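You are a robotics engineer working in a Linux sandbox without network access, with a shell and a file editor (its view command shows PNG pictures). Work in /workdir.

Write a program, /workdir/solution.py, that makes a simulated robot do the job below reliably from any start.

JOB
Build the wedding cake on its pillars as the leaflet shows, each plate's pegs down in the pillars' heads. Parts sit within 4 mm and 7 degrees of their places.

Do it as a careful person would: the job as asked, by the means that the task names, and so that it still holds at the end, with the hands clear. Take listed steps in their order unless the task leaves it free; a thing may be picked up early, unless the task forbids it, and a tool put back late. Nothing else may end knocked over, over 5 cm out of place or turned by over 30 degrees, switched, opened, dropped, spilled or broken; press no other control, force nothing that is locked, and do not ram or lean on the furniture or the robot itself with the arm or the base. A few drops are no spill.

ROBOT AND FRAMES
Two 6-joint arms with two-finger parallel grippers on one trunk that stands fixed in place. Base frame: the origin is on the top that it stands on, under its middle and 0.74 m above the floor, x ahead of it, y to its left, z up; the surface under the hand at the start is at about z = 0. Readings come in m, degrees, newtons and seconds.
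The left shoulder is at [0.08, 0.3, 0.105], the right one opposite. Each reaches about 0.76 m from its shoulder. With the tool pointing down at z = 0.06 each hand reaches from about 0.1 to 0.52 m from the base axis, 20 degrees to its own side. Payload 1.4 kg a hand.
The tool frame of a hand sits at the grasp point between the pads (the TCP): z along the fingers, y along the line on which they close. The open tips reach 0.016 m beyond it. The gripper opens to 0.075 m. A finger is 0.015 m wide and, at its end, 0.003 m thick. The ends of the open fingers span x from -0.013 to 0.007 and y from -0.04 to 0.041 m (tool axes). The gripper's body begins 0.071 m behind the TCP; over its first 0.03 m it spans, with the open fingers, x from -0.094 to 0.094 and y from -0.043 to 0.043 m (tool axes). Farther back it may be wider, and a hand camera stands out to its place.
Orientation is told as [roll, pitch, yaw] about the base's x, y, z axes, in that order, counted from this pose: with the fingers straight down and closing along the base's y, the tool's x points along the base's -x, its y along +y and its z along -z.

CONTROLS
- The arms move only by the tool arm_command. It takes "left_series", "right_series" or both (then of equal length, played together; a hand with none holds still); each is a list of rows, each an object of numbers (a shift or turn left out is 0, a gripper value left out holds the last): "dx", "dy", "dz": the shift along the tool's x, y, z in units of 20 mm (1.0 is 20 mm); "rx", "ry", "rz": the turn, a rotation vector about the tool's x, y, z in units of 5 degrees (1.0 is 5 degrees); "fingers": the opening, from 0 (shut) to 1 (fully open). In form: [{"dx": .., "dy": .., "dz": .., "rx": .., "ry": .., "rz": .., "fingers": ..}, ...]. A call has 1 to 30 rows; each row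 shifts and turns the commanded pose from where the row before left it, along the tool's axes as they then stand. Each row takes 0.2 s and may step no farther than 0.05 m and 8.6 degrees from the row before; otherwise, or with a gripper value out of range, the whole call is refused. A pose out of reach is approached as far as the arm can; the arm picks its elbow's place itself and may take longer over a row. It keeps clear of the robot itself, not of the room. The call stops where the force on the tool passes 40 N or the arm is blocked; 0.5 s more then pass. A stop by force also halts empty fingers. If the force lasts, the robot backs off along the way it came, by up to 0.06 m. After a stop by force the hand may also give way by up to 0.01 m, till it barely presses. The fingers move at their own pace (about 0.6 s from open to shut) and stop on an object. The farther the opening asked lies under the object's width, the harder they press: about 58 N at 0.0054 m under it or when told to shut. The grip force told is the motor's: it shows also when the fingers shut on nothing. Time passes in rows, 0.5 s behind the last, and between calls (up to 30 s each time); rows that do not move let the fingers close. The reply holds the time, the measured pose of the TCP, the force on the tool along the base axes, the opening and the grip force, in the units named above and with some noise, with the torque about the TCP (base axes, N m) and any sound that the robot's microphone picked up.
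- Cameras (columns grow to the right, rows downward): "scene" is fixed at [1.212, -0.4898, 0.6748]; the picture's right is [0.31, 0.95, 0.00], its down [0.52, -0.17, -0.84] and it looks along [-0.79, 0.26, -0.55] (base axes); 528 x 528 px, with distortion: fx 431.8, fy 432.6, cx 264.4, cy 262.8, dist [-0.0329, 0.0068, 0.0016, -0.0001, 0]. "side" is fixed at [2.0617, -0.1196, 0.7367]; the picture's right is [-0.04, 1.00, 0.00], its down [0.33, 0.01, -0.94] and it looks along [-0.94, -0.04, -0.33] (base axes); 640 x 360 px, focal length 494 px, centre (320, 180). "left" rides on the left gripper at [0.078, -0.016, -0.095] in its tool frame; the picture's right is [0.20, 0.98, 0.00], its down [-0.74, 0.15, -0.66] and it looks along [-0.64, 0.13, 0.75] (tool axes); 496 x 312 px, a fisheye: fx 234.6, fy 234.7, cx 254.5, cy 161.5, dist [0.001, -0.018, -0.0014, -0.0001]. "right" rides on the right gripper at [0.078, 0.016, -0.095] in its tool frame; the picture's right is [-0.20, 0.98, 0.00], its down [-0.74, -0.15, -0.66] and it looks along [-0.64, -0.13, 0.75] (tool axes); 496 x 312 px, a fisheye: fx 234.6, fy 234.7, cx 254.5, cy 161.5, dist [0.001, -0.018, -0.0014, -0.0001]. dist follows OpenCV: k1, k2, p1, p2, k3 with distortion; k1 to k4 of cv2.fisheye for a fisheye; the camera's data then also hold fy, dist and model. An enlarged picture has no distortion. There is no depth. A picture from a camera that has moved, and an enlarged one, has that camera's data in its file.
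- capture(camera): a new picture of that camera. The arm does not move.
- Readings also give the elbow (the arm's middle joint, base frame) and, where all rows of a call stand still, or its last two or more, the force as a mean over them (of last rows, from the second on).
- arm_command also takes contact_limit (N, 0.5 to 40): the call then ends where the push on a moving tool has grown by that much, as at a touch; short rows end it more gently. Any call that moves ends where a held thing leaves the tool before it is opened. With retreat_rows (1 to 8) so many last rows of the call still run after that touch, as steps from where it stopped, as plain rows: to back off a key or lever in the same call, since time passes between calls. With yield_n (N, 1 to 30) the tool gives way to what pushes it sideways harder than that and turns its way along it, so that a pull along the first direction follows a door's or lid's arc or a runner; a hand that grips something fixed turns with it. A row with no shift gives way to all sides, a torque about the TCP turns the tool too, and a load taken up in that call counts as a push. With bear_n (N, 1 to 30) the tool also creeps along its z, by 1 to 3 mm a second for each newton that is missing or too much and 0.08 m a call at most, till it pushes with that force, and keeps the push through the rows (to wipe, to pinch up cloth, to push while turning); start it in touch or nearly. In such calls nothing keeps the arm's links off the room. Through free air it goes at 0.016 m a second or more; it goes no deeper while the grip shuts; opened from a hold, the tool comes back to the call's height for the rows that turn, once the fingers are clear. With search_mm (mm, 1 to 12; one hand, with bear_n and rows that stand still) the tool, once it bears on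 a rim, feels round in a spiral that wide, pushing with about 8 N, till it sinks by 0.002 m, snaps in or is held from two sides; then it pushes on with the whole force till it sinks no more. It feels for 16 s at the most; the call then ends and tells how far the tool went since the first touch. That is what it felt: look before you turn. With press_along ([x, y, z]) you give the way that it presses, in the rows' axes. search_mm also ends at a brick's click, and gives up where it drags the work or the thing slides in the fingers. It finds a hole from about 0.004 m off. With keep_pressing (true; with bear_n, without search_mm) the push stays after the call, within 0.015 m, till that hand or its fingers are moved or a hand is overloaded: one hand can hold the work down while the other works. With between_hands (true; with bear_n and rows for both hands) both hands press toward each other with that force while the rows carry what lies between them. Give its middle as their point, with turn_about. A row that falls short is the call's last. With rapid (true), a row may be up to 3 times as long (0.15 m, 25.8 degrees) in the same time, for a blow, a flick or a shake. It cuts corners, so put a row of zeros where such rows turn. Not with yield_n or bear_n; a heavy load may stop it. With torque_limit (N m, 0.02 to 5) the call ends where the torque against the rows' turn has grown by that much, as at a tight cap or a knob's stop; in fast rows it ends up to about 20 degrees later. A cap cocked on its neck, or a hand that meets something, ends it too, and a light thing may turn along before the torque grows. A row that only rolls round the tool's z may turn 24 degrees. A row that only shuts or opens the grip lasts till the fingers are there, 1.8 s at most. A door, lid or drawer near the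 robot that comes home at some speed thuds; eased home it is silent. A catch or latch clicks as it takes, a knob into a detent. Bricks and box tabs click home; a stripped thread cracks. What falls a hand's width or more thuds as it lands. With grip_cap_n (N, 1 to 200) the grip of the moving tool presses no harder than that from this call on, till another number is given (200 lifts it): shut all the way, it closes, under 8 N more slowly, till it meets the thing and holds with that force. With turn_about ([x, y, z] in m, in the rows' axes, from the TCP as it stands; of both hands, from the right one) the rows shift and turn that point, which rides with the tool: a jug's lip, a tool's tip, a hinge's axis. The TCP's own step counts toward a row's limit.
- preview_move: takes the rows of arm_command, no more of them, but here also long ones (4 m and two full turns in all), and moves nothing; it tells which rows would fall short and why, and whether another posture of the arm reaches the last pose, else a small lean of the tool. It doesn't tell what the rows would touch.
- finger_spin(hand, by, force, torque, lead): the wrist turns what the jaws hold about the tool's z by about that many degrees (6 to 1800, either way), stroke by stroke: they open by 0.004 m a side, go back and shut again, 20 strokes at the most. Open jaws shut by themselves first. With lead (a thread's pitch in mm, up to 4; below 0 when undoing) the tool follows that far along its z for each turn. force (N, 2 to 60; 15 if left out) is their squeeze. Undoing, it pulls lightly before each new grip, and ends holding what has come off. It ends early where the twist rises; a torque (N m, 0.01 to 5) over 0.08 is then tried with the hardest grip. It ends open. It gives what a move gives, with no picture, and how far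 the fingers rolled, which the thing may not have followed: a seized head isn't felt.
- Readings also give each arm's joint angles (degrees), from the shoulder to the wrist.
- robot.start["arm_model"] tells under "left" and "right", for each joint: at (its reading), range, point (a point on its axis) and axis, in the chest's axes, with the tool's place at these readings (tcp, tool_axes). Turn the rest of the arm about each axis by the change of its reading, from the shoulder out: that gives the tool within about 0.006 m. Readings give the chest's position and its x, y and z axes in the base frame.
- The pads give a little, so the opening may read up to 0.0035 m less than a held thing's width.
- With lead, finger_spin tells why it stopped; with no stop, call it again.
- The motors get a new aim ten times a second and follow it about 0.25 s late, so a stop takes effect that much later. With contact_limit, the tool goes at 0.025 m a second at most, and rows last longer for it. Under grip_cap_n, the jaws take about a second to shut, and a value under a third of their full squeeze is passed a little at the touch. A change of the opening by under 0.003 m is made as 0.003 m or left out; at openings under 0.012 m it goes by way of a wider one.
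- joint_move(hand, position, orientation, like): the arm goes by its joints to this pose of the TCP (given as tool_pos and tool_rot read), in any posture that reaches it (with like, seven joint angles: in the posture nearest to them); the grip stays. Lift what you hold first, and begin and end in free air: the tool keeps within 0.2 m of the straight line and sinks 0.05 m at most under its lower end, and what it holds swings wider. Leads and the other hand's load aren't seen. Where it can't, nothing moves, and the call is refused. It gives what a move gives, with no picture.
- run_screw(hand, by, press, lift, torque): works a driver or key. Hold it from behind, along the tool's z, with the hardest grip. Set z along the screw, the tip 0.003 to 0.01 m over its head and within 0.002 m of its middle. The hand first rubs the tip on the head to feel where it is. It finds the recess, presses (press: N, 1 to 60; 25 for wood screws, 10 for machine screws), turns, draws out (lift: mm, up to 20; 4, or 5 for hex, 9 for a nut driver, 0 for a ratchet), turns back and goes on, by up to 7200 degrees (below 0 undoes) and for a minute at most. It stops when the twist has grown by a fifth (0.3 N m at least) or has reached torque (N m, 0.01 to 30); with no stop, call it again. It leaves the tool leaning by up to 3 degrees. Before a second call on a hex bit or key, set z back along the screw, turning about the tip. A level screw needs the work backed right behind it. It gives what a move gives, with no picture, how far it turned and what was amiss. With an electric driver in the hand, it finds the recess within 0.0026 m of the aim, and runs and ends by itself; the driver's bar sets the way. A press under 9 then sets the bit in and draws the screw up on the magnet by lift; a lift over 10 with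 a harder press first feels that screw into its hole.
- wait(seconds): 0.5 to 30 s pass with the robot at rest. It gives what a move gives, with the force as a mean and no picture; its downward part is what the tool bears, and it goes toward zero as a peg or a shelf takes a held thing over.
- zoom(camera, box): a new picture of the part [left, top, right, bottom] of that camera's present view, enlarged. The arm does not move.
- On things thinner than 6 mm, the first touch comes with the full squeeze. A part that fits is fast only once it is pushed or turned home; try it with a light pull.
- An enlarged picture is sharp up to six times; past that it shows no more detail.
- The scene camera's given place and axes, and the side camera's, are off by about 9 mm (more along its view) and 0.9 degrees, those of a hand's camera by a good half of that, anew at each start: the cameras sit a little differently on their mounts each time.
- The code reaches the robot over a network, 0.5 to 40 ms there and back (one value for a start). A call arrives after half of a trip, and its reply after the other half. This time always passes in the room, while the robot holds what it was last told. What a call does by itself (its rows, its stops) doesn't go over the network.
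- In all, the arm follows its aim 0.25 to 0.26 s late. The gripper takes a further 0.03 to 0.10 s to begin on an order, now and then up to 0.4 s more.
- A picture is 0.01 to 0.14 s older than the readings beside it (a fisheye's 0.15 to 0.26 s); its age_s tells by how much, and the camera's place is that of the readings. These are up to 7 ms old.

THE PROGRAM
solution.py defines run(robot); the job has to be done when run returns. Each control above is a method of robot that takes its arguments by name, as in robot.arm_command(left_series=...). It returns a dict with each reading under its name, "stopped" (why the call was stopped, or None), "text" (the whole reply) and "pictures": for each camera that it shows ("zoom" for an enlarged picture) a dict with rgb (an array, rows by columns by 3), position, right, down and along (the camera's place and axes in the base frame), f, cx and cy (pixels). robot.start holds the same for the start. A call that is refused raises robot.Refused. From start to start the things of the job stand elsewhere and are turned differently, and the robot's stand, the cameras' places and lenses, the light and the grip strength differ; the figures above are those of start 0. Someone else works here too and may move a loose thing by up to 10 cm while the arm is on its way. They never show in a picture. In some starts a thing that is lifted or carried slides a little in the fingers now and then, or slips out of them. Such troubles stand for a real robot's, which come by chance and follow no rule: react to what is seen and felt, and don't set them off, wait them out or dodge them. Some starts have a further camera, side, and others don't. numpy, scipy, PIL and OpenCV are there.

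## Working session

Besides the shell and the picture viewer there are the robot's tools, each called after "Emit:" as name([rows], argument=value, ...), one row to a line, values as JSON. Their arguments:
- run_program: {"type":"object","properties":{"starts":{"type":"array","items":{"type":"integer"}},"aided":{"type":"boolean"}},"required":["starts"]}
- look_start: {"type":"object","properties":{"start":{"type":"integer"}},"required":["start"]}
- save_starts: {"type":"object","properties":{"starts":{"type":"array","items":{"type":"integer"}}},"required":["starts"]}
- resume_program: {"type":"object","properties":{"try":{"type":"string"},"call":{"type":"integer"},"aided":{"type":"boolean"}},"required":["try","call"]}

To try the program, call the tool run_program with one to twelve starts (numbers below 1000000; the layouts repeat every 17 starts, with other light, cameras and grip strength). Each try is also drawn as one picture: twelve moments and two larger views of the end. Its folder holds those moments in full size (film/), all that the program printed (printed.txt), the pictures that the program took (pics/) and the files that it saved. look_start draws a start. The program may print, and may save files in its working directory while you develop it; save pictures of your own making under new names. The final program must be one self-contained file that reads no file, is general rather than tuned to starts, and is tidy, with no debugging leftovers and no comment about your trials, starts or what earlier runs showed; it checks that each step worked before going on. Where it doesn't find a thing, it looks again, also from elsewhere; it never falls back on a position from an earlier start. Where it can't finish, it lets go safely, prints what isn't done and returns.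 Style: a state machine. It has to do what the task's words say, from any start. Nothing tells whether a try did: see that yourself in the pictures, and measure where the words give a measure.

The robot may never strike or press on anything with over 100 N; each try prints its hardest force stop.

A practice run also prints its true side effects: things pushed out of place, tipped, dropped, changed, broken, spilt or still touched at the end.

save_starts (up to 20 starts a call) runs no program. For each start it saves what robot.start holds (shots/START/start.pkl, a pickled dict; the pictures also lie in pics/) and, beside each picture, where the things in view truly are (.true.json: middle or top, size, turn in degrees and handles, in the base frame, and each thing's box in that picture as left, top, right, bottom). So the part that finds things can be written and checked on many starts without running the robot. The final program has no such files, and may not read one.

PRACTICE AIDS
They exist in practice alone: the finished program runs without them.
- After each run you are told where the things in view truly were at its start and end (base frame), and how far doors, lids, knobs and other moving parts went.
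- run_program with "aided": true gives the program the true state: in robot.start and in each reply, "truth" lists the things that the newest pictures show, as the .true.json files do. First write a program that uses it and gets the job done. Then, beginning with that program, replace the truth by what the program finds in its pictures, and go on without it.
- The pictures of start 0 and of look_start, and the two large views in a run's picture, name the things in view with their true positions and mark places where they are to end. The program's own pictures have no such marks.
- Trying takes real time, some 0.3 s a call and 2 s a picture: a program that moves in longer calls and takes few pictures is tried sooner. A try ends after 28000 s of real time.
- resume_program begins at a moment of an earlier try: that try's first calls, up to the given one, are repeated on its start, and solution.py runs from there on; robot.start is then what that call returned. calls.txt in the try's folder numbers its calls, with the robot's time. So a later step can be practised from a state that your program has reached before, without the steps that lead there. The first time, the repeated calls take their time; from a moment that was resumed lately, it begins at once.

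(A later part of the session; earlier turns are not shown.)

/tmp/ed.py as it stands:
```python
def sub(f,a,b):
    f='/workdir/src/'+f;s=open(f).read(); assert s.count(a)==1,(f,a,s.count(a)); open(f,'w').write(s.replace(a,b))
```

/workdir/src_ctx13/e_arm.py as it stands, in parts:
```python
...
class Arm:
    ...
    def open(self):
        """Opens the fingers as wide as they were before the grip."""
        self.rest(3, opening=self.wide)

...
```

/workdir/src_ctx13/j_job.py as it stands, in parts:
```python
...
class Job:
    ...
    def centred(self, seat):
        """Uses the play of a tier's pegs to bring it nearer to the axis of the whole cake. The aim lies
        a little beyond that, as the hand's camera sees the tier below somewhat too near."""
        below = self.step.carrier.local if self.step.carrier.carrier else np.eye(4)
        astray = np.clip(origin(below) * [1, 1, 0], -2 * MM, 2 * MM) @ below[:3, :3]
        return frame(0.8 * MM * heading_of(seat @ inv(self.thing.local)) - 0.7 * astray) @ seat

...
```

View /tmp/ends038.png

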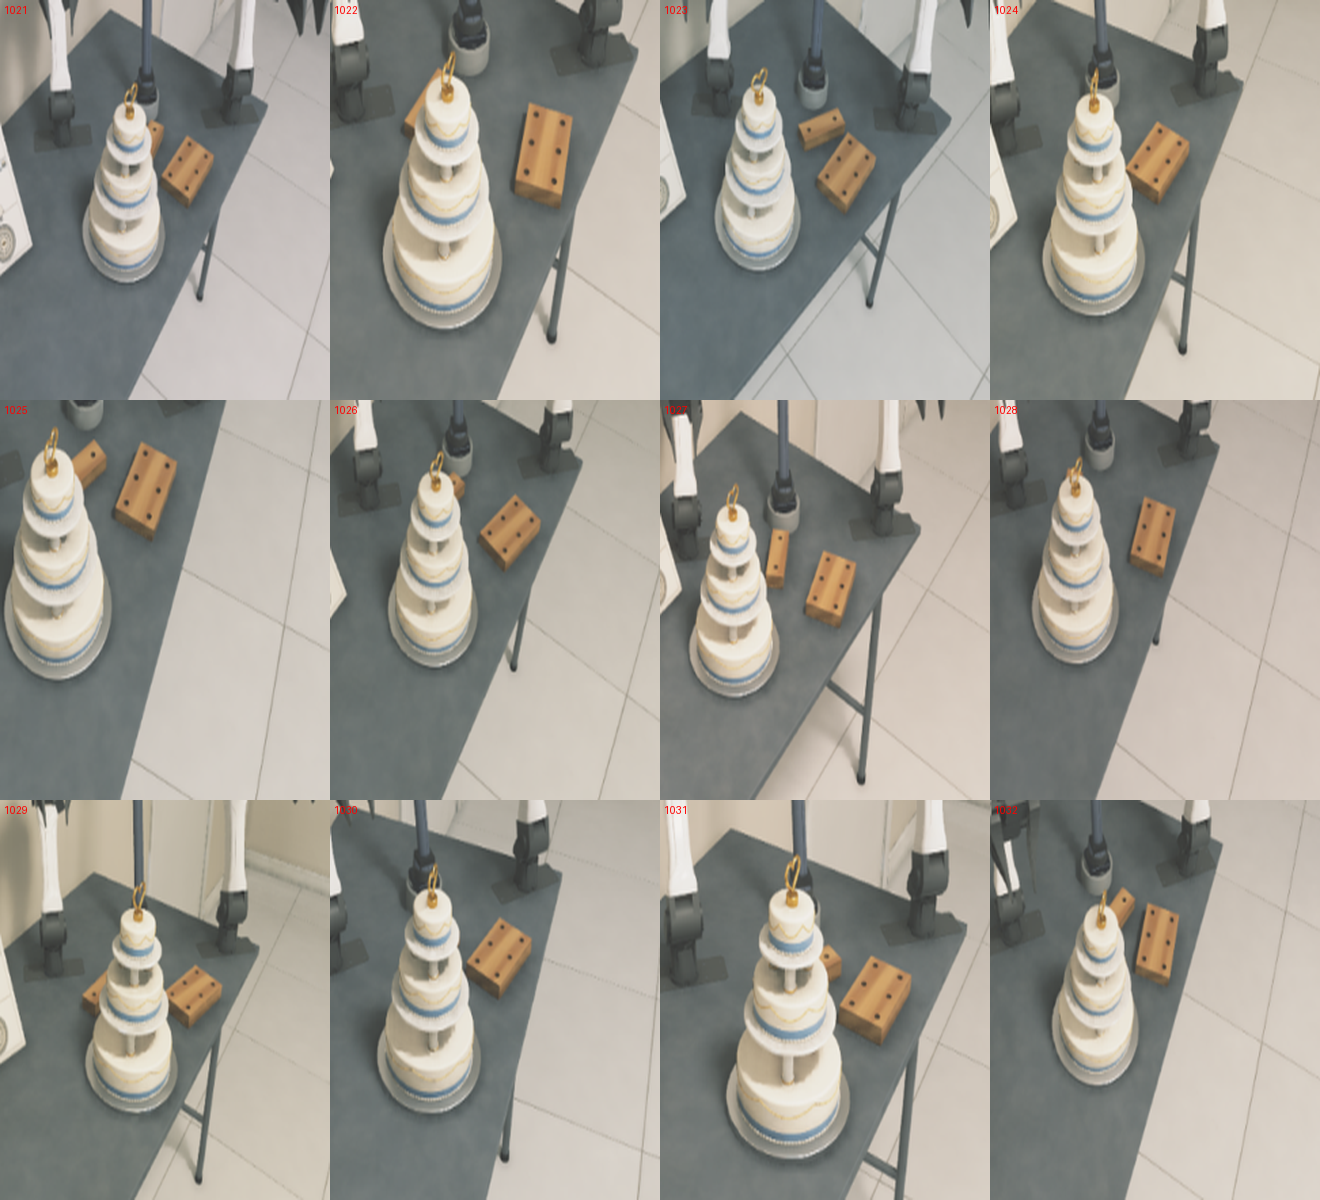

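```bash
cd /workdir; grep -n "#" solution.py | sed 's/  */ /g' | cut -c1-170; cat dev/mid.py; cat dev/devhooks.py | head -40
```

```text
31:# ---------------------------------------------------------------- poses
133:# ---------------------------------------------------------------- solids
197:# ---------------------------------------------------------------- the arms' geometry
199:FINGER = np.array([ # along the tool's z: the far edge in x and the thickness; the near edge is straight
220: SWUNG_OUT, LEANT_BACK = -50 * DEG, -55 * DEG # a wall runs behind the robot and along its right
221: STRETCHED = 21 * DEG # a straighter elbow leaves no reach for corrections
302:# ---------------------------------------------------------------- edges of shapes
304:ANY = np.zeros(3) # the colour change across an edge, going outwards
408:# ---------------------------------------------------------------- the kinds of things
425:# the tilts of a fingertip grip, which takes a lying part off the table
444: self.likeness = self.symmetry if len(sockets) > 1 else self.symmetry / 2 # as seen from above
632:# ---------------------------------------------------------------- finding shapes in pictures
639: self.blank = cv2.erode(self.image.mean(2), np.ones((9, 9), np.uint8)) > 245 # overexposed all round
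782:# ---------------------------------------------------------------- calibration
845:# ---------------------------------------------------------------- moving an arm
998:# ---------------------------------------------------------------- taking pictures
1043:# ---------------------------------------------------------------- what is where
1113:FIRM = [0.005, 0.005, 0.1, 0.01, 0.01, 0.002] # how far a fit may stray: for a thing that stands,
1114:UPRIGHT = [0.01, 0.01, 0.1, 0.01, 0.01, 0.005] # ... as a hand's camera sees it,
1115:SEATED = [0.03, 0.03, 0.05, 0.003, 0.003, 0.003] # for one that should sit in its place,
1116:LOOSE = [0.05, 0.05, 0.1, 0.02, 0.02, 0.02] # where its level is in doubt,
1117:FALLEN = [0.2, 0.2, 0.2, 0.006, 0.006, 0.006] # and where it may lie in any way
1137: self.ground = np.zeros((0, 2)) # points that things have stood on
1324:# ---------------------------------------------------------------- finding room for an arm
1335: self.whim, self.chance = 0.0, np.random.default_rng(0) # noise on the costs varies a second try
1456:# ---------------------------------------------------------------- choosing grips
1458:Step = namedtuple("Step", "kind carrier seat") # seat: the place in the carrier's frame
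1459:Pick = namedtuple("Pick", "cost pilot thing hold spin grip") # the grip is that on the thing turned by the spin
1462:Retake = namedtuple("Retake", "cost pilot grip sloped") # sloped: the grip while the fingers are open
1466:LONGEST_TURN = 28 * DEG # how far the closing fingers can turn the heart in its socket
1467:SLOPES = {25 * DEG: 0, 30 * DEG: 0.5, 35 * DEG: 4.5} # a flat and skew pinch gets the most of a plate
1502: if step.kind is HEART: # unless it faces the front, it has to be turned afterwards
1714:# ---------------------------------------------------------------- the job
1719:SETBACKS = Trouble, ValueError, cv2.error # the last two: a picture or a pose that the sums cannot use
1725: PATIENCE = 10 # troubles in one step before the job is given up
1726: FUMBLES = 4 # troubles with one grip before the thing is put down and taken anew
1727: NUDGES = 4 # pushes on tiers in one step
1743: self.done = [] # the thing that each finished step has set
1745: self.pilot = self.thing = self.plan = None # who works on what, and how
1746: self.missed = None # a thing that a hand's camera did not find in its place
1767: # ---- finding everything
1908: # ---- taking a thing up
2033: # ---- setting a thing in its place
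2136: # ---- troubles

_BASE=b'\x80\x02}q\x00(X\t\x00\x00\x00arm_modelq\x01}q\x02(X\x04\x00\x00\x00leftq\x03}q\x04(X\x02\x00\x00\x00atq\x05]q\x06(G?\xcdp\xa3\xd7\n=qG@8\xe3\xd7\n=p\xa4G\x00\x00\x00\x00\x00\x00\x00\x00G@R#33333G@T\xae\xb8Q\xeb\x85\x1fG@Vw\xae\x14z\xe1HG?\xd3\xd7\n=p\xa3\xd7eX\x05\x00\x00\x00rangeq\x07]q\x08(]q\t(G\xc0b\x80\x00\x00\x00\x00\x00G@e\xa0\x00\x00\x00\x00\x00e]q\n(G\xc0V\x00\x00\x00\x00\x00\x00G@]\x80\x00\x00\x00\x00\x00e]q\x0b(G\x00\x00\x00\x00\x00\x00\x00\x00G\x00\x00\x00\x00\x00\x00\x00\x00e]q\x0c(G@\x00\x00\x00\x00\x00\x00\x00G@e\xe0\x00\x00\x00\x00\x00e]q\r(G\xc0V\x00\x00\x00\x00\x00\x00G@V\x00\x00\x00\x00\x00\x00e]q\x0e(G@\x00\x00\x00\x00\x00\x00\x00G@f@\x00\x00\x00\x00\x00e]q\x0f(G\xc0]\x80\x00\x00\x00\x00\x00G@]\x80\x00\x00\x00\x00\x00eeX\x05\x00\x00\x00pointq\x10]q\x11(]q\x12(G?\xae\xb8Q\xeb\x85\x1e\xb8G?\xd3333333G\xbf\xa4\xf0\xd8D\xd0\x13\xa9e]q\x13(G?\xb4z\xe1G\xae\x14{G?\xd31\x8f\xc5\x04\x81oG\x00\x00\x00\x00\x00\x00\x00\x00e]q\x14(G?\xb4z\xe1G\xae\x14{G?\xd31\x8f\xc5\x04\x81oG\x00\x00\x00\x00\x00\x00\x00\x00e]q\x15(G?\xc8u\xf6\xfd!\xff.G?\xd3)^\x9e\x1b\x08\x9aG?\xce\xa7\xef\x9d\xb2-\x0ee]q\x16(G?\xdcFs\x81\xd7\xdb\xf5G?\xd3\x18\xfcPH\x16\xf0G?\xd1\x1bqu\x8e!\x96e]q\x17(G?\xde\xcaW\xa7\x86\xc2\'G?\xd3\x17X\xe2\x19e,G?\xc8\xba\xc7\x10\xcb)_e]q\x18(G?\xdcA\x897K\xc6\xa8G?\xd3\x18\xfcPH\x16\xf0G?\xc49X\x10bM\xd3eeX\x04\x00\x00\x00axisq\x19]q\x1a(]q\x1b(G\x00\x00\x00\x00\x00\x00\x00\x00G\x00\x00\x00\x00\x00\x00\x00\x00G\xbf\xf0\x00\x00\x00\x00\x00\x00e]q\x1c(G?p\xcb)^\x9e\x1b\tG?\xf0\x00\x00\x00\x00\x00\x00G\x00\x00\x00\x00\x00\x00\x00\x00e]q\x1d(G\x00\x00\x00\x00\x00\x00\x00\x00G\x00\x00\x00\x00\x00\x00\x00\x00G\x00\x00\x00\x00\x00\x00\x00\x00e]q\x1e(G?p\xcb)^\x9e\x1b\tG?\xf0\x00\x00\x00\x00\x00\x00G\x00\x00\x00\x00\x00\x00\x00\x00e]q\x1f(G?p\xcb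)^\x9e\x1b\tG?\xf0\x00\x00\x00\x00\x00\x00G\x00\x00\x00\x00\x00\x00\x00\x00e]q (G?\xf0\x00\x00\x00\x00\x00\x00G\xbfp\xcb)^\x9e\x1b\tG\xbfh\x93t\xbcj~\xfae]q!(G?h\x93t\xbcj~\xfaG?b\xd7s\x18\xfcPHG?\xf0\x00\x00\x00\x00\x00\x00eeX\x06\x00\x00\x00slidesq"]q#(\x89\x89\x89\x89\x89\x89\x89eX\x03\x00\x00\x00tcpq$]q%(G?\xd9j\x16\x1eOv`G?\xd3\x12n\x97\x8dO\xdfG?\x9b\xc0\x1a6\xe2\xeb\x1ceX\t\x00\x00\x00tool_axesq&]q\'(]q((G\xbf\xf0\x00\x00\x00\x00\x00\x00G\xbfUL\x98_\x06\xf6\x94G?h\x93t\xbcj~\xfae]q)(G\xbfUL\x98_\x06\xf6\x94G?\xf0\x00\x00\x00\x00\x00\x00G\xbfb\xd7s\x18\xfcPHe]q*(G\xbfh\x93t\xbcj~\xfaG\xbfb\xd7s\x18\xfcPHG\xbf\xf0\x00\x00\x00\x00\x00\x00eeuX\x05\x00\x00\x00rightq+}q,(h\x05]q-(G?\xcdp\xa3\xd7\n=qG@8\xf333333G\x00\x00\x00\x00\x00\x00\x00\x00G@R.\x14z\xe1G\xaeG@T\x89\x99\x99\x99\x99\x9aG@Vs\xd7\n=p\xa4G?\xd4z\xe1G\xae\x14{eh\x07]q.(]q/(G\xc0b\x80\x00\x00\x00\x00\x00G@e\xa0\x00\x00\x00\x00\x00e]q0(G\xc0V\x00\x00\x00\x00\x00\x00G@]\x80\x00\x00\x00\x00\x00e]q1(G\x00\x00\x00\x00\x00\x00\x00\x00G\x00\x00\x00\x00\x00\x00\x00\x00e]q2(G@\x00\x00\x00\x00\x00\x00\x00G@e\xe0\x00\x00\x00\x00\x00e]q3(G\xc0V\x00\x00\x00\x00\x00\x00G@V\x00\x00\x00\x00\x00\x00e]q4(G@\x00\x00\x00\x00\x00\x00\x00G@f@\x00\x00\x00\x00\x00e]q5(G\xc0]\x80\x00\x00\x00\x00\x00G@]\x80\x00\x00\x00\x00\x00eeh\x10]q6(]q7(G?\xae\xb8Q\xeb\x85\x1e\xb8G\xbf\xd3333333G\xbf\xa4\xf0\xd8D\xd0\x13\xa9e]q8(G?\xb4z\xe1G\xae\x14{G\xbf\xd31\x8f\xc5\x04\x81oG\x00\x00\x00\x00\x00\x00\x00\x00e]q9(G?\xb4z\xe1G\xae\x14{G\xbf\xd31\x8f\xc5\x04\x81oG\x00\x00\x00\x00\x00\x00\x00\x00e]q:(G?\xc8|\x84\xb5\xdc\xc6?G\xbf\xd3+\x02\x0cI\xba^G?\xce\xa4\xa8\xc1T\xc9\x86e]q;(G?\xdcM\x01:\x92\xa3\x05G\xbf\xd3\x1a\x9f\xbev\xc8\xb4G?\xd1\tk\xb9\x8c~(e]q<(G?\xde\xd7s\x18\xfcPHG\xbf\xd3\x17X\xe2\x19e,G?\xc8\x9dIQ\x82\xa9\x93e]q=(G?\xdcQ\xeb\x85\x1e\xb8RG\xbf\xd3\x18\xfcPH\x16\xf0G?\xc4\x15L\x98_\x06\xf7eeh\x19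]q>(]q?(G\x00\x00\x00\x00\x00\x00\x00\x00G\x00\x00\x00\x00\x00\x00\x00\x00G?\xf0\x00\x00\x00\x00\x00\x00e]q@(G\xbfpbM\xd2\xf1\xa9\xfcG?\xf0\x00\x00\x00\x00\x00\x00G\x00\x00\x00\x00\x00\x00\x00\x00e]qA(G\x00\x00\x00\x00\x00\x00\x00\x00G\x00\x00\x00\x00\x00\x00\x00\x00G\x00\x00\x00\x00\x00\x00\x00\x00e]qB(G\xbfpbM\xd2\xf1\xa9\xfcG?\xf0\x00\x00\x00\x00\x00\x00G\x00\x00\x00\x00\x00\x00\x00\x00e]qC(G\xbfpbM\xd2\xf1\xa9\xfcG?\xf0\x00\x00\x00\x00\x00\x00G\x00\x00\x00\x00\x00\x00\x00\x00e]qD(G\xbf\xf0\x00\x00\x00\x00\x00\x00G\xbfpbM\xd2\xf1\xa9\xfcG\xbfk\x08\x9a\x02u%Fe]qE(G?k\x08\x9a\x02u%FG?k\x08\x9a\x02u%FG\xbf\xf0\x00\x00\x00\x00\x00\x00eeh"]qF(\x89\x89\x89\x89\x89\x89\x89eh$]qG(G?\xd9\x87\x93\xdd\x97\xf6+G\xbf\xd3\x0f\'\xbb/\xecWG?\x9akP\xb0\xf2{\xb3eh&]qH(]qI(G\xbf\xf0\x00\x00\x00\x00\x00\x00G?[\xdaQ\x19\xce\x07_G\xbfk\x08\x9a\x02u%Fe]qJ(G?[\xdaQ\x19\xce\x07_G?\xf0\x00\x00\x00\x00\x00\x00G?k\x08\x9a\x02u%Fe]qK(G?k\x08\x9a\x02u%FG?k\x08\x9a\x02u%FG\xbf\xf0\x00\x00\x00\x00\x00\x00eeuuX\x0e\x00\x00\x00chest positionqL]qM(G\x00\x00\x00\x00\x00\x00\x00\x00G\x00\x00\x00\x00\x00\x00\x00\x00G?\xba\xe7\xd5f\xcfA\xf2eu.'
_run=run
def run(robot):
    base=_pickle.loads(_BASE); pics={c:robot.capture(camera=c)['pictures'][c] for c in ('scene','left','right')}
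    class R:
        Refused=robot.Refused
        start={**base,**robot.start,'pictures':pics}
        def __getattr__(s,n): return getattr(robot,n)
    J=Job(R()); w=J.world
    for step in J.steps[:4]:
        p=next(p for p in w.parts if p.kind is step.kind and p not in J.done); p.carrier,p.local=step.carrier,frame(step.seat); J.done.append(p)
    a=J.arms[0]; a.shift(raised(backed(a.pose,20*MM),60*MM))
    J.run()


# ---- dev hooks
import json as _json, pickle as _pickle, time as _time
from PIL import Image as _Image
np.set_printoptions(precision=4,suppress=True,linewidth=200)
_LOG=open('log.txt','w')
def log(*a): print(*a,file=_LOG); _LOG.flush()
def save(name,view,arm=None,truth=None):
    _Image.fromarray(view.image.astype(np.uint8)).save(name+'.png')
    d=dict(f=view.focal,cx=view.centre[0]+.5,cy=view.centre[1]+.5,pose=view.pose.tolist(),truth=truth)
    if arm: d.update(tool=arm.pose.tolist(),reading=arm.reading.tolist(),opening=arm.opening,errors=arm.calibration.errors.tolist())
    _json.dump(d,open(name+'.json','w'))
def overlay(view,items,scale=1):
    im=cv2.resize(view.image.astype(np.uint8),None,fx=scale,fy=scale,interpolation=cv2.INTER_CUBIC)
    for shape,pose in items:
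        e=view.visible(shape,pose)
        if len(e.points):
            for u in view.trace(e,pose)[0]: cv2.circle(im,(int(((u[0]+.5)*scale-.5)*16),int(((u[1]+.5)*scale-.5)*16)),12,(255,0,0),-1,cv2.LINE_AA,4)
    return im
def fmt(T): return f'{np.round(origin(T)*1e3,1)} yaw {np.degrees(yaw_of(T)):.1f} lean {np.degrees(lean_of(T)):.2f}'
def diff(A,B):
    return f'{np.round((origin(A)-origin(B))*1e3,1)} {np.round(np.degrees(Rotation.from_matrix(A[:3,:3]@B[:3,:3].T).as_rotvec()),2)}'
def show(arm,tag=''):
    r=arm.link.reply;s=arm.side; log(tag,s,'t',r['time'],'p',np.round(origin(arm.pose)*1e3,1),'read-cmd',diff(arm.reading,arm.command),'F',r[s+'_force'],'T',r[s+'_torque'],'w',r[s+'_grip_width'],r[s+'_finger_force'],r['stopped'] or '')
```

```bash
cd /workdir; python3 - <<'E'
exec(open('/tmp/ed.py').read())
sub('j_job.py','''        """Uses the play of a tier's pegs to bring it nearer to the axis of the whole cake. The aim lies
        a little beyond that, as the hand's camera sees the tier below somewhat too near."""''','''        """Uses the play of a tier's pegs to bring it nearer to the cake's axis, aiming a little long."""''')
E
dev/mk.sh trace mid
```

```text
(no output)
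```

Emit:
resume_program(try="027_start1017", call=405, aided=true)

```text
start 1017: the program ran to its end; ended at 1919 s after 856 calls; force stops 0; side effects: cake middle on the floor; picture: runs/039_start1017/film.png
truly, at the start (base frame, m): bottom cake tier middle [0.374, -0.116, 0.036], turned 144.0 degrees; middle cake tier middle [0.616, -0.281, 0.034], turned 131.0 degrees; top cake tier middle [0.456, -0.402, 0.031], turned 123.0 degrees; tall cake pillar middle [0.265, 0.059, 0.048], turned -44.0 degrees; tall cake pillar middle [0.222, 0.1, 0.048], turned -44.0 degrees; tall cake pillar middle [0.178, 0.142, 0.048], turned -44.0 degrees; short cake pillar middle [0.307, 0.102, 0.04], turned -44.0 degrees; short cake pillar middle [0.263, 0.144, 0.04], turned -44.0 degrees; short cake pillar middle [0.22, 0.185, 0.04], turned -44.0 degrees; rose posy middle [0.185, 0.021, 0.04], turned -27.0 degrees; heart topper middle [0.105, 0.061, 0.048], turned 153.0 degrees; pillar block middle [0.242, 0.122, 0.016], turned 136.0 degrees; leaflet middle [0.297, -0.611, 0.133], turned 131.0 degrees; trimmings block middle [0.145, 0.041, 0.016], turned 153.0 degrees
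truly, at the end (base frame, m): bottom cake tier middle [0.374, -0.116, 0.036], turned 144.0 degrees; middle cake tier middle [0.927, -0.156, -0.706], turned 136.0 degrees; top cake tier middle [0.581, -0.435, 0.031], turned 124.0 degrees; tall cake pillar middle [0.429, -0.122, 0.089], turned -89.0 degrees; tall cake pillar middle [0.341, -0.16, 0.089], turned -86.0 degrees; tall cake pillar middle [0.352, -0.066, 0.089], turned -78.0 degrees; short cake pillar middle [0.307, 0.102, 0.04], turned -44.0 degrees; short cake pillar middle [0.263, 0.144, 0.04], turned -44.0 degrees; short cake pillar middle [0.22, 0.185, 0.04], turned -44.0 degrees; rose posy middle [0.374, -0.115, 0.081], turned -13.0 degrees; heart topper middle [0.105, 0.061, 0.048], turned 153.0 degrees; pillar block middle [0.242, 0.122, 0.016], turned 136.0 degrees
Trouble in SURVEY: the middle tier is not to be seen.
Trouble in SURVEY: the middle tier is not to be seen.
Trouble in SURVEY: the middle tier is not to be seen.
Trouble in SURVEY: the middle tier is not to be seen.
Trouble in SURVEY: the middle tier is not to be seen.
Trouble in SURVEY: the middle tier is not to be seen.
Trouble in SURVEY: the middle tier is not to be seen.
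Trouble in SURVEY: the middle tier is not to be seen.
Trouble in SURVEY: the middle tier is not to be seen.
Trouble in SURVEY: the middle tier is not to be seen.
Trouble in SURVEY: the middle tier is not to be seen.
Not done: middle tier, short pillar, short pillar, short pillar, top tier, heart topper.
```

```bash
cd /workdir/runs/039_start1017; grep -nE "STATE|NUDGEPLAN|loosen|LOOSEN|pinch|nudge" log.txt | head -40; sed -n 1,200p log.txt | cut -c1-220 | tail -n +1 | grep -n "" | sed -n 60,200p | head -120
```

```text
96:== pinch 4 t 635.4 cpu 39
104:   031_pinch_middle_tier_right s=0.94 n=347 sh=0.92 [ 591.  -258.1  -10.4] yaw 117.9 lean 0.40 d [ -1.    0.2 -10.4] [-0.4  -0.07  0.29] TRUE [-7.  2.  1.] yaw 117.0 tilt 0 
108:   032_pinch_middle_tier_right s=0.95 n=317 sh=0.82 [ 590.8 -256.9  -10.9] yaw 118.0 lean 0.39 d [-0.1  1.1 -0.4] [0.01 0.1  0.14] TRUE [-7.  3.  1.] yaw 117.0 tilt 0 
115:== loosen 4 t 655.4 cpu 40
116:    NUDGEPLAN 6.8 ('middle tier', 0.01, '[ 507.  -279.4   21. ] yaw -165.0 lean 160.00', array([ 0.9659,  0.2588, -0.    ]))
117:== nudge 4 t 655.4 cpu 45
121:   033_nudge_middle_tier_scene s=0.92 n=402 sh=1.00 [ 592.  -258.3  -10.5] yaw -2.4 lean 0.05 d [  1.2  -1.4 -10.5] [   0.04    0.05 -120.42] TRUE [-6.  2.  1.] yaw 117.0 tilt 0 
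125:   034_nudge_middle_tier_right s=0.94 n=330 sh=0.84 [ 590.7 -256.1  -10.9] yaw 117.8 lean 0.44 d [ -0.2   0.9 -10.9] [-0.43  0.08 -0.23] TRUE [-7.  4.  1.] yaw 117.0 tilt 0 
131:   035_nudge_middle_tier_right s=0.88 n=240 sh=0.61 [ 591.5 -257.6  -10.7] yaw 117.6 lean 0.46 d [ 0.9 -1.5  0.2] [-0.03 -0.02 -0.14] TRUE [-6.  3.  1.] yaw 117.0 tilt 0 
60:      play1  left t 594.7 p [412.2 -56.9 209.6] read-cmd [-1.2 -0.2 -1. ] [-0.06  0.21  0.17] F [1.6, -1.2, 0.9] T [0.01, 0.02, 0.04] w 0.075 0.0 
61:   020_calibrate_bottom_tier_left s=0.79 n=729 sh=0.92 [ 353.  -111.5   -1.9] yaw 143.1 lean 0.70 d [-12.3   2.1  -1.9] [-0.37  0.59 -0.49] TRUE [-21.   5.  -2.] yaw 144.0 tilt 0 
62:    route left 2 [-26.  26.  81.  35. 161. -29.]
63:      play25 75 left t 601.2 p [360.3 -20.8 218.6] read-cmd [ 0.5 -1.  -1.1] [ 0.01 -0.26  0.07] F [6.7, -0.2, 1.4] T [-0.01, 0.02, -0.05] w 0.075 0.1 
64:      play1  left t 602.0 p [360.6 -20.7 218.4] read-cmd [ 0.8 -0.9 -1.3] [ 0.01 -0.26  0.07] F [2.6, -0.7, 0.4] T [0.03, -0.01, 0.0] w 0.075 0.1 
65:   021_calibrate_bottom_tier_left s=0.71 n=766 sh=0.92 [ 365.  -115.4    0.5] yaw 143.8 lean 0.31 d [-0.4 -1.8  0.5] [-0.16 -0.27  0.25] TRUE [-9.  1.  1.] yaw 144.0 tilt 0 
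66:    fingers 022_calibrate_fingers 0.93 [  6.4  -0.9  -4.4   0.8  -4.4 -10.4]
67:    route left 1 [-36.  40.  42.  70. 139. -26.]
68:      play4 75 left t 604.4 p [343.6 -82.1 234.3] read-cmd [-1.5 -0.8 -0.1] [-0.27  0.18 -0.22] F [-8.1, 4.9, -4.8] T [-0.13, -0.01, -0.02] w 0.075 0.1 
69:      play1  left t 605.1 p [344.  -81.9 234.8] read-cmd [-1.  -0.6  0.4] [-0.21  0.05 -0.11] F [-3.9, 2.1, -1.4] T [-0.01, -0.01, -0.02] w 0.075 0.0 
70:   023_calibrate_bottom_tier_left s=0.67 n=651 sh=0.84 [ 361.9 -113.5   -0.8] yaw 143.2 lean 0.12 d [-3.5  0.1 -0.8] [-0.02 -0.12 -0.36] TRUE [-12.   3.  -1.] yaw 144.0 tilt 0 
71:    fingers 024_calibrate_fingers 0.77 [  5.5   0.7  -5.    0.6  -4.7 -10.4]
72:    route left 2 [-49.  41.  33.  72.  98.  92.]
73:      play23 75 left t 611.2 p [425.  -98.8 214.3] read-cmd [-0.4 -0.5 -1.5] [-0.23  0.31  0.03] F [4.1, -4.5, 3.4] T [0.0, 0.06, 0.03] w 0.075 0.1 
74:      play1  left t 611.9 p [425.  -99.  215.9] read-cmd [-0.4 -0.6  0.1] [-0.39  0.2   0.05] F [-1.6, 3.1, -2.1] T [0.01, -0.01, -0.02] w 0.075 0.0 
75:   025_calibrate_bottom_tier_left s=0.69 n=631 sh=0.84 [ 365.6 -113.5    0.2] yaw 143.1 lean 0.53 d [0.3 0.1 0.2] [ 0.13  0.51 -0.48] TRUE [-8.  2.  0.] yaw 144.0 tilt 0 
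76:    fingers 026_calibrate_fingers 0.78 [  7.2  -0.   -5.4   0.5  -4.3 -10.3]
77:    route left 2 [ -71.   32.   55.   78.   58. -104.]
78:      play26 75 left t 618.5 p [ 252.6 -126.6  166.8] read-cmd [-0.4  0.   0.3] [ 0.25  0.04 -0.34] F [-0.3, 1.9, -0.8] T [0.09, 0.06, -0.05] w 0.075 0.1 
79:      play1  left t 619.2 p [ 252.5 -126.6  166.8] read-cmd [-0.5  0.   0.3] [ 0.25  0.04 -0.34] F [0.2, 2.7, -1.1] T [-0.03, -0.02, -0.02] w 0.075 0.0 
80:   027_calibrate_bottom_tier_left s=0.82 n=421 sh=0.53 [ 363.8 -114.7    0.4] yaw 143.4 lean 0.29 d [-1.6 -1.   0.4] [ 0.23  0.16 -0.19] TRUE [-10.   1.   0.] yaw 144.0 tilt 0 
81:    route left 2 [-56. -13. 134. -15.  78. -83.]
82:      play9 75 left t 622.2 p [288.4 -63.7 207.9] read-cmd [ 0.7 -0.7 -1.7] [0.16 0.23 0.31] F [0.2, -1.2, 1.7] T [0.1, 0.0, 0.07] w 0.075 0.1 
83:      play1  left t 622.9 p [288.4 -63.5 207.6] read-cmd [ 0.7 -0.5 -2. ] [0.16 0.23 0.31] F [0.5, -2.1, 0.4] T [0.02, 0.02, 0.02] w 0.075 0.1 
84:   028_calibrate_bottom_tier_left s=0.75 n=742 sh=0.93 [ 366.3 -112.5   -1.6] yaw 144.2 lean 0.37 d [ 1.   1.2 -1.6] [0.37 0.01 0.61] TRUE [-8.  3. -2.] yaw 144.0 tilt 0 
85:    route left 2 [-40.  -9. 134. -19. 112.  86.]
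86:      play27 75 left t 629.8 p [374.9  -2.6 192.3] read-cmd [-1.5 -1.7  0.2] [-0.22  0.16 -0.14] F [-0.9, 0.6, 4.1] T [0.04, 0.17, -0.03] w 0.075 0.0 
87:      play1  left t 630.5 p [375.   -2.2 191.9] read-cmd [-1.4 -1.3 -0.2] [-0.13 -0.02 -0.04] F [-0.4, 0.0, 1.4] T [-0.03, 0.03, -0.03] w 0.075 0.1 
88:   029_calibrate_bottom_tier_left s=0.76 n=730 sh=0.91 [ 366.8 -113.8   -0. ] yaw 143.6 lean 0.08 d [ 1.4 -0.2 -0. ] [-0.05  0.06 -0.04] TRUE [-7.  2. -0.] yaw 144.0 tilt 0 
89:    route left 1 [  0. -20.  70.  65.  90.   0.]
90:      play18  left t 635.4 p [324.1 298.9 409.3] read-cmd [-1.2 -0.5 -2.1] [-0.08 -0.    0.02] F [-0.1, 0.2, -2.0] T [0.05, -0.09, -0.09] w 0.075 0.0 
91:   030_calibrate_bottom_tier_scene s=0.72 n=874 sh=1.00 [ 365.6 -113.7    0.3] yaw 143.6 lean 0.22 d [ 0.2 -0.1  0.3] [0.18 0.13 0.01] TRUE [-8.  2.  0.] yaw 144.0 tilt 0 
92:== survey 4 t 635.4 cpu 38
93:== choose 4 t 635.4 cpu 38
94:== clear_way 4 t 635.4 cpu 38
95:    PLAN PINCH 5.1 slope 30.0 head 16.0 up 0.9 (np.float64(0.0), np.float64(0.13))
96:== pinch 4 t 635.4 cpu 39
97:    route right 1 [-19.  16. 119.  -8.  61.  69.]
98:      play14 18 right t 640.5 p [ 519.7 -336.   110.7] read-cmd [-2.3 -0.4  2.1] [-0.17 -0.25 -0.18] F [2.5, 0.6, 2.0] T [-0.04, 0.07, -0.01] w 0.018 0.1 
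99:      play1  right t 641.8 p [ 521.4 -335.9  105.6] read-cmd [-3.  -0.7 -0.9] [ 0.15 -0.05 -0.37] F [-2.0, 1.1, 0.1] T [-0.01, -0.02, -0.05] w 0.018 0.0 
100:      play1  right t 642.5 p [ 523.7 -335.9  109. ] read-cmd [-1.4 -1.  -0.1] [ 0.31 -0.03 -0.2 ] F [1.5, -1.1, 0.7] T [-0.01, 0.03, 0.02] w 0.018 0.1 
101:      play1  right t 643.3 p [ 521.7 -335.3  107.1] read-cmd [-1.9 -0.5 -1.5] [ 0.42 -0.09 -0.12] F [2.5, -0.3, 0.7] T [0.06, 0.08, 0.01] w 0.018 0.0 
102:      play1  right t 644.0 p [ 522.2 -335.1  108.4] read-cmd [-1.8 -0.1 -1.6] [ 0.45 -0.15 -0.04] F [0.4, -0.1, -1.5] T [-0.02, 0.01, -0.03] w 0.018 0.1 
103:      play1  right t 644.8 p [ 522.1 -335.1  108.5] read-cmd [-1.8 -0.1 -1.5] [ 0.48 -0.25  0.06] F [-0.4, -0.1, -1.8] T [0.0, -0.01, 0.04] w 0.018 0.0 
104:   031_pinch_middle_tier_right s=0.94 n=347 sh=0.92 [ 591.  -258.1  -10.4] yaw 117.9 lean 0.40 d [ -1.    0.2 -10.4] [-0.4  -0.07  0.29] TRUE [-7.  2.  1.] yaw 117.0 tilt 0 
105:      play8  right t 647.1 p [ 521.4 -336.5   46.5] read-cmd [-1.2 -0.7  0.4] [ 0.33 -0.17  0.07] F [0.1, -0.2, 1.7] T [0.02, 0.06, -0.04] w 0.018 0.2 
106:      play1  right t 647.8 p [ 521.  -335.3   44.6] read-cmd [-1.2 -0.5  0.3] [ 0.12 -0.14 -0.22] F [0.2, -1.8, 2.3] T [0.0, 0.04, 0.07] w 0.018 0.1 
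107:      play1  right t 648.6 p [ 520.8 -335.2   44.7] read-cmd [-1.4 -0.4  0.4] [ 0.12 -0.14 -0.12] F [0.3, -0.4, 0.7] T [-0.06, 0.01, 0.0] w 0.018 0.1 
108:   032_pinch_middle_tier_right s=0.95 n=317 sh=0.82 [ 590.8 -256.9  -10.9] yaw 118.0 lean 0.39 d [-0.1  1.1 -0.4] [0.01 0.1  0.14] TRUE [-7.  3.  1.] yaw 117.0 tilt 0 
109:      play3  right t 649.9 p [ 520.7 -334.1   26.8] read-cmd [-1.6 -0.1  0.6] [ 0.22 -0.19 -0.4 ] F [-0.9, 0.4, 2.6] T [-0.01, 0.08, -0.02] w 0.018 0.1 
110:      play1  right t 650.7 p [ 521.2 -333.9   20. ] read-cmd [-1.2  0.3  1. ] [ 0.35 -0.33 -0.19] F [-2.4, 0.4, 2.8] T [-0.01, 0.04, 0.0] w 0.018 0.0 
111:      play1  right t 651.4 p [ 521.2 -333.9   20. ] read-cmd [-0.9  0.7  1.4] [ 0.44 -0.43 -0.03] F [-1.6, 0.3, 2.9] T [0.0, 0.07, -0.05] w 0.018 0.2 
112:      play1  right t 652.1 p [ 521.4 -333.7   20.3] read-cmd [-0.4  1.2  2.1] [ 0.4  -0.46  0.12] F [-0.4, -0.1, 0.3] T [0.01, -0.01, 0.04] w 0.018 0.0 
113:      play1  right t 652.9 p [ 521.4 -334.1   20.1] read-cmd [0.1 1.4 2.6] [ 0.41 -0.51  0.17] F [-2.6, 0.0, 1.5] T [0.04, -0.04, 0.02] w 0.018 0.0 
114:      play10  right t 655.4 p [ 520.6 -334.8  106.5] read-cmd [-1.6  0.  -1. ] [ 0.32  0.06 -0.24] F [1.1, 0.4, -2.4] T [0.01, -0.03, -0.01] w 0.018 0.1 
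115:== loosen 4 t 655.4 cpu 40
116:    NUDGEPLAN 6.8 ('middle tier', 0.01, '[ 507.  -279.4   21. ] yaw -165.0 lean 160.00', array([ 0.9659,  0.2588, -0.    ]))
117:== nudge 4 t 655.4 cpu 45
118:    route right 2 [  1.  28.  73.  61.  85. -14.]
119:      play16 56 right t 663.6 p [ 481.6 -285.8  111.3] read-cmd [-1.3  0.1  0.3] [ 0.49 -0.28 -0.32] F [2.5, -0.5, 0.6] T [0.04, 0.03, 0.02] w 0.0561 0.1 
120:   not unmoved middle tier
121:   033_nudge_middle_tier_scene s=0.92 n=402 sh=1.00 [ 592.  -258.3  -10.5] yaw -2.4 lean 0.05 d [  1.2  -1.4 -10.5] [   0.04    0.05 -120.42] TRUE [-6.  2.  1.] yaw 117.0 tilt 0 
122:      play1  right t 666.7 p [ 482.7 -286.5  110.4] read-cmd [-1.4 -0.6 -0.3] [ 0.45 -0.4  -0.3 ] F [-3.6, 0.1, -1.6] T [0.06, -0.06, -0.03] w 0.0561 0.0 
123:      play1  right t 667.4 p [ 483.2 -285.5  111. ] read-cmd [-1.1 -0.2 -0.3] [ 0.35 -0.61 -0.21] F [-3.8, 0.0, -1.4] T [0.03, -0.01, 0.03] w 0.0561 0.0 
124:      play1  right t 668.2 p [ 483.3 -285.4  111. ] read-cmd [-1.  -0.1 -0.3] [ 0.35 -0.61 -0.21] F [-4.1, -0.9, -1.6] T [0.03, -0.02, 0.01] w 0.0561 0.1 
125:   034_nudge_middle_tier_right s=0.94 n=330 sh=0.84 [ 590.7 -256.1  -10.9] yaw 117.8 lean 0.44 d [ -0.2   0.9 -10.9] [-0.43  0.08 -0.23] TRUE [-7.  4.  1.] yaw 117.0 tilt 0 
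126:      play8  right t 670.6 p [ 481.1 -285.6   46.9] read-cmd [-1.9 -0.3 -0.4] [ 0.38 -0.29 -0.13] F [-6.3, -0.7, -1.7] T [-0.05, -0.07, -0.07] w 0.0561 0.1 
127:      play1  right t 671.4 p [ 482.8 -284.1   48. ] read-cmd [-1.6  0.6  0.6] [ 0.4  -0.07  0.03] F [-3.4, 0.0, -1.3] T [0.0, -0.01, 0.08] w 0.0561 0.1 
128:      play1  right t 672.1 p [ 482.1 -284.2   45.7] read-cmd [-2.2  1.3 -0.9] [ 0.32 -0.19 -0.2 ] F [-4.4, -1.3, -1.0] T [0.0, -0.04, 0.05] w 0.0561 0.1 
129:      play1  right t 672.8 p [ 483.4 -285.5   47.1] read-cmd [-1.4  0.7 -0.7] [ 0.21 -0.33 -0.46] F [-2.2, -0.1, -1.2] T [0.01, -0.05, 0.02] w 0.0561 0.1 
130:      play1  right t 673.5 p [ 483.8 -285.5   47.4] read-cmd [-1.   0.7 -0.4] [ 0.23 -0.42 -0.46] F [-2.8, 0.4, -0.2] T [0.01, -0.03, -0.03] w 0.0561 0.1 
131:   035_nudge_middle_tier_right s=0.88 n=240 sh=0.61 [ 591.5 -257.6  -10.7] yaw 117.6 lean 0.46 d [ 0.9 -1.5  0.2] [-0.03 -0.02 -0.14] TRUE [-6.  3.  1.] yaw 117.0 tilt 0 
132:      play3  right t 674.9 p [ 483.2 -286.6   30.2] read-cmd [-1.2  0.7  0.8] [ 0.26 -0.1  -0.38] F [-0.1, 0.1, 0.7] T [-0.01, 0.09, -0.02] w 0.0561 0.1 
133:      play1  right t 675.6 p [ 483.4 -287.    29.1] read-cmd [-1.3  0.3  0.8] [ 0.25  0.22 -0.32] F [0.3, -0.2, 1.0] T [-0.04, 0.02, -0.05] w 0.0561 0.2 
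134:      play1  right t 676.4 p [ 483.3 -286.1   22.5] read-cmd [-1.6  0.7  1.3] [ 0.08  0.17 -0.13] F [0.1, -0.2, 1.7] T [0.0, 0.05, 0.02] w 0.0561 0.1 
135:      play1  right t 677.1 p [ 484.  -286.6   22.1] read-cmd [-1.1  0.5  1.3] [ 0.32 -0.07 -0.1 ] F [3.1, 1.4, 0.5] T [-0.02, 0.05, -0.05] w 0.0561 0.0 
136:      play2  right t 678.0 p [ 487.3 -284.6   18.5] read-cmd [-7.1 -0.1  2.9] [ 0.21  0.74 -0.42] F [-6.6, -0.6, 5.3] T [-0.13, -0.1, -0.02] w 0.0561 0.1 
137:      play1  right t 678.8 p [ 487.7 -284.7   18.1] read-cmd [-12.1  -0.9   3.8] [ 0.09  2.13 -0.68] F [-9.3, 0.4, 9.9] T [-0.22, -0.12, -0.1] w 0.0558 0.1 
138:      play4  right t 680.1 p [ 490.2 -283.4   17. ] read-cmd [-34.6  -5.7   3.4] [-1.33  6.95 -1.99] F [-15.2, -0.6, 14.8] T [-0.46, -0.08, -0.15] w 0.0558 0.0 
139:      play3  right t 681.2 p [ 492.3 -282.6   16.8] read-cmd [-52.6  -9.8   1.1] [-2.58 11.59 -3.08] F [-16.7, -3.2, 17.2] T [-0.36, -0.03, -0.29] w 0.0561 0.1 
140:      play4  right t 682.5 p [ 496.9 -281.4   16.7] read-cmd [-72.5 -14.9  -4.1] [-3.75 16.49 -4.07] F [-18.4, -2.0, 24.2] T [-0.72, 0.26, -0.42] w 0.0558 0.0 
141:   ## truth moved middle cake tier (array([ 0.598, -0.26 ,  0.022]), 117.0) -> [ 0.894 -0.118 -0.357] 83.0 tilt 126 t 683.5
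142:      play2  right t 683.5 p [ 580.9 -261.5   26.7] read-cmd [-4.9  0.  -1. ] [ 0.11  1.06 -0.42] F [-8.8, -0.2, -0.1] T [-0.03, 0.08, -0.08] w 0.0561 0.0 
143:   ## truth moved middle cake tier (array([ 0.894, -0.118, -0.357]), 83.0) -> [ 0.927 -0.156 -0.706] 136.0 tilt 180 t 685.4
144:      play7  right t 685.4 p [ 530.7 -274.9   19.4] read-cmd [2.  1.4 1. ] [ 0.41 -0.9   0.21] F [-1.0, 0.7, 0.5] T [0.0, -0.04, 0.0] w 0.0561 0.1 
145:time: 685.4
146:left_tool_pos: [0.3365, 0.2989, 0.4146]
147:left_tool_rot: [-0.2, -65.2, 0.1]
148:left_force: [0.1, 0.4, 0.2]
149:left_torque: [-0.02, -0.03, 0.0]
150:left_grip_width: 0.075
151:left_finger_force: 0.0
152:left_joint angles: [0.3, -20.5, 0.0, 70.7, 64.7, 90.1, 0.2]
153:left_elbow: [-0.0129, 0.2998, 0.352]
154:right_tool_pos: [0.5392, -0.276, 0.015]
155:right_tool_rot: [-0.3, -25.0, 18.1]
156:right_force: [-1.0, 0.7, 0.5]
157:right_torque: [0.0, -0.04, 0.0]
158:right_grip_width: 0.0561
159:right_finger_force: 0.1
160:right_joint angles: [1.9, 36.3, 0.0, 82.6, 36.9, 83.5, -14.7]
161:right_elbow: [0.2359, -0.2939, 0.3181]
162:right joints allow a turn about the tool's z of: [130.0, -100.0]
163:chest position: [-0.0, -0.0002, 0.105]
164:chest axes: [[1.0, 0.0, 0.0], [0.0, 1.0, 0.0], [0.0, 0.0, 1.0]]
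165:heard: thud, thud
166:      play2  right t 686.3 p [ 520.4 -277.8   19.5] read-cmd [3.9 0.8 2.8] [ 0.47 -1.49  0.18] F [5.9, 0.9, 0.7] T [-0.06, 0.04, 0.02] w 0.0561 0.0 
167:      play3  right t 687.6 p [ 503.2 -281.7   18.6] read-cmd [14.1  2.9  3.4] [ 0.86 -3.76  0.23] F [-4.5, 1.2, 2.6] T [-0.03, -0.31, 0.13] w 0.0561 0.0 
168:      play9  right t 689.9 p [ 483.5 -285.8  102.4] read-cmd [-1.7 -0.3 -1.4] [ 0.49 -0.33 -0.25] F [-1.9, 1.0, -1.6] T [0.03, -0.01, 0.0] w 0.0561 0.0 
169:== survey 4 t 689.9 cpu 48
170:    route right 1 [  0. -20.  70.  65.  90.   0.]
171:      play11  right t 692.7 p [ 324.2 -299.   421.3] read-cmd [-0.1 -1.7 -0.1] [ 0.17 -0.2  -0.34] F [1.4, 0.1, 3.0] T [-0.05, 0.0, -0.02] w 0.0561 0.2 
172:   036_survey_middle_tier_scene s=0.00 n=0 sh=0.00 [ 324.5 -110.9   -3.8] yaw -60.0 lean 0.07  TRUE [-602.   45.  736.] yaw 136.0 tilt 180 
173:   037_survey_middle_tier_scene s=0.12 n=392 sh=0.95 [239.3 110.2   0.3] yaw -43.8 lean 1.49  TRUE [-687.  267.  740.] yaw 136.0 tilt 180 
174:   038_survey_middle_tier_scene s=0.51 n=63 sh=0.15 [378.2 -82.2   2.1] yaw -8.0 lean 1.76  TRUE [-550.   73.  742.] yaw 136.0 tilt 180 
175:   039_survey_middle_tier_scene s=0.67 n=15 sh=0.04 [369.4 -97.8  66.7] yaw -8.0 lean 179.60  TRUE [-558.   58.  739.] yaw 136.0 tilt 180 
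176:   040_survey_middle_tier_scene s=1.00 n=8 sh=0.02 [ 342.3 -120.1   64.2] yaw 36.0 lean 179.88  TRUE [-585.   36.  737.] yaw 136.0 tilt 180 
177:   041_survey_middle_tier_scene s=0.79 n=14 sh=0.04 [366.8 -95.9  57.2] yaw -16.0 lean 179.46  TRUE [-560.   60.  730.] yaw 136.0 tilt 180 
178:   042_survey_middle_tier_scene s=0.27 n=223 sh=1.00 [ 441.1 -140.   121.6] yaw -125.7 lean 115.67  TRUE [-513.   30.  813.] yaw 136.0 tilt 180 
179:   043_survey_middle_tier_scene s=0.22 n=213 sh=0.72 [ 427.8 -127.7  102.4] yaw -108.6 lean 109.32  TRUE [-530.   37.  797.] yaw 136.0 tilt 180 
```

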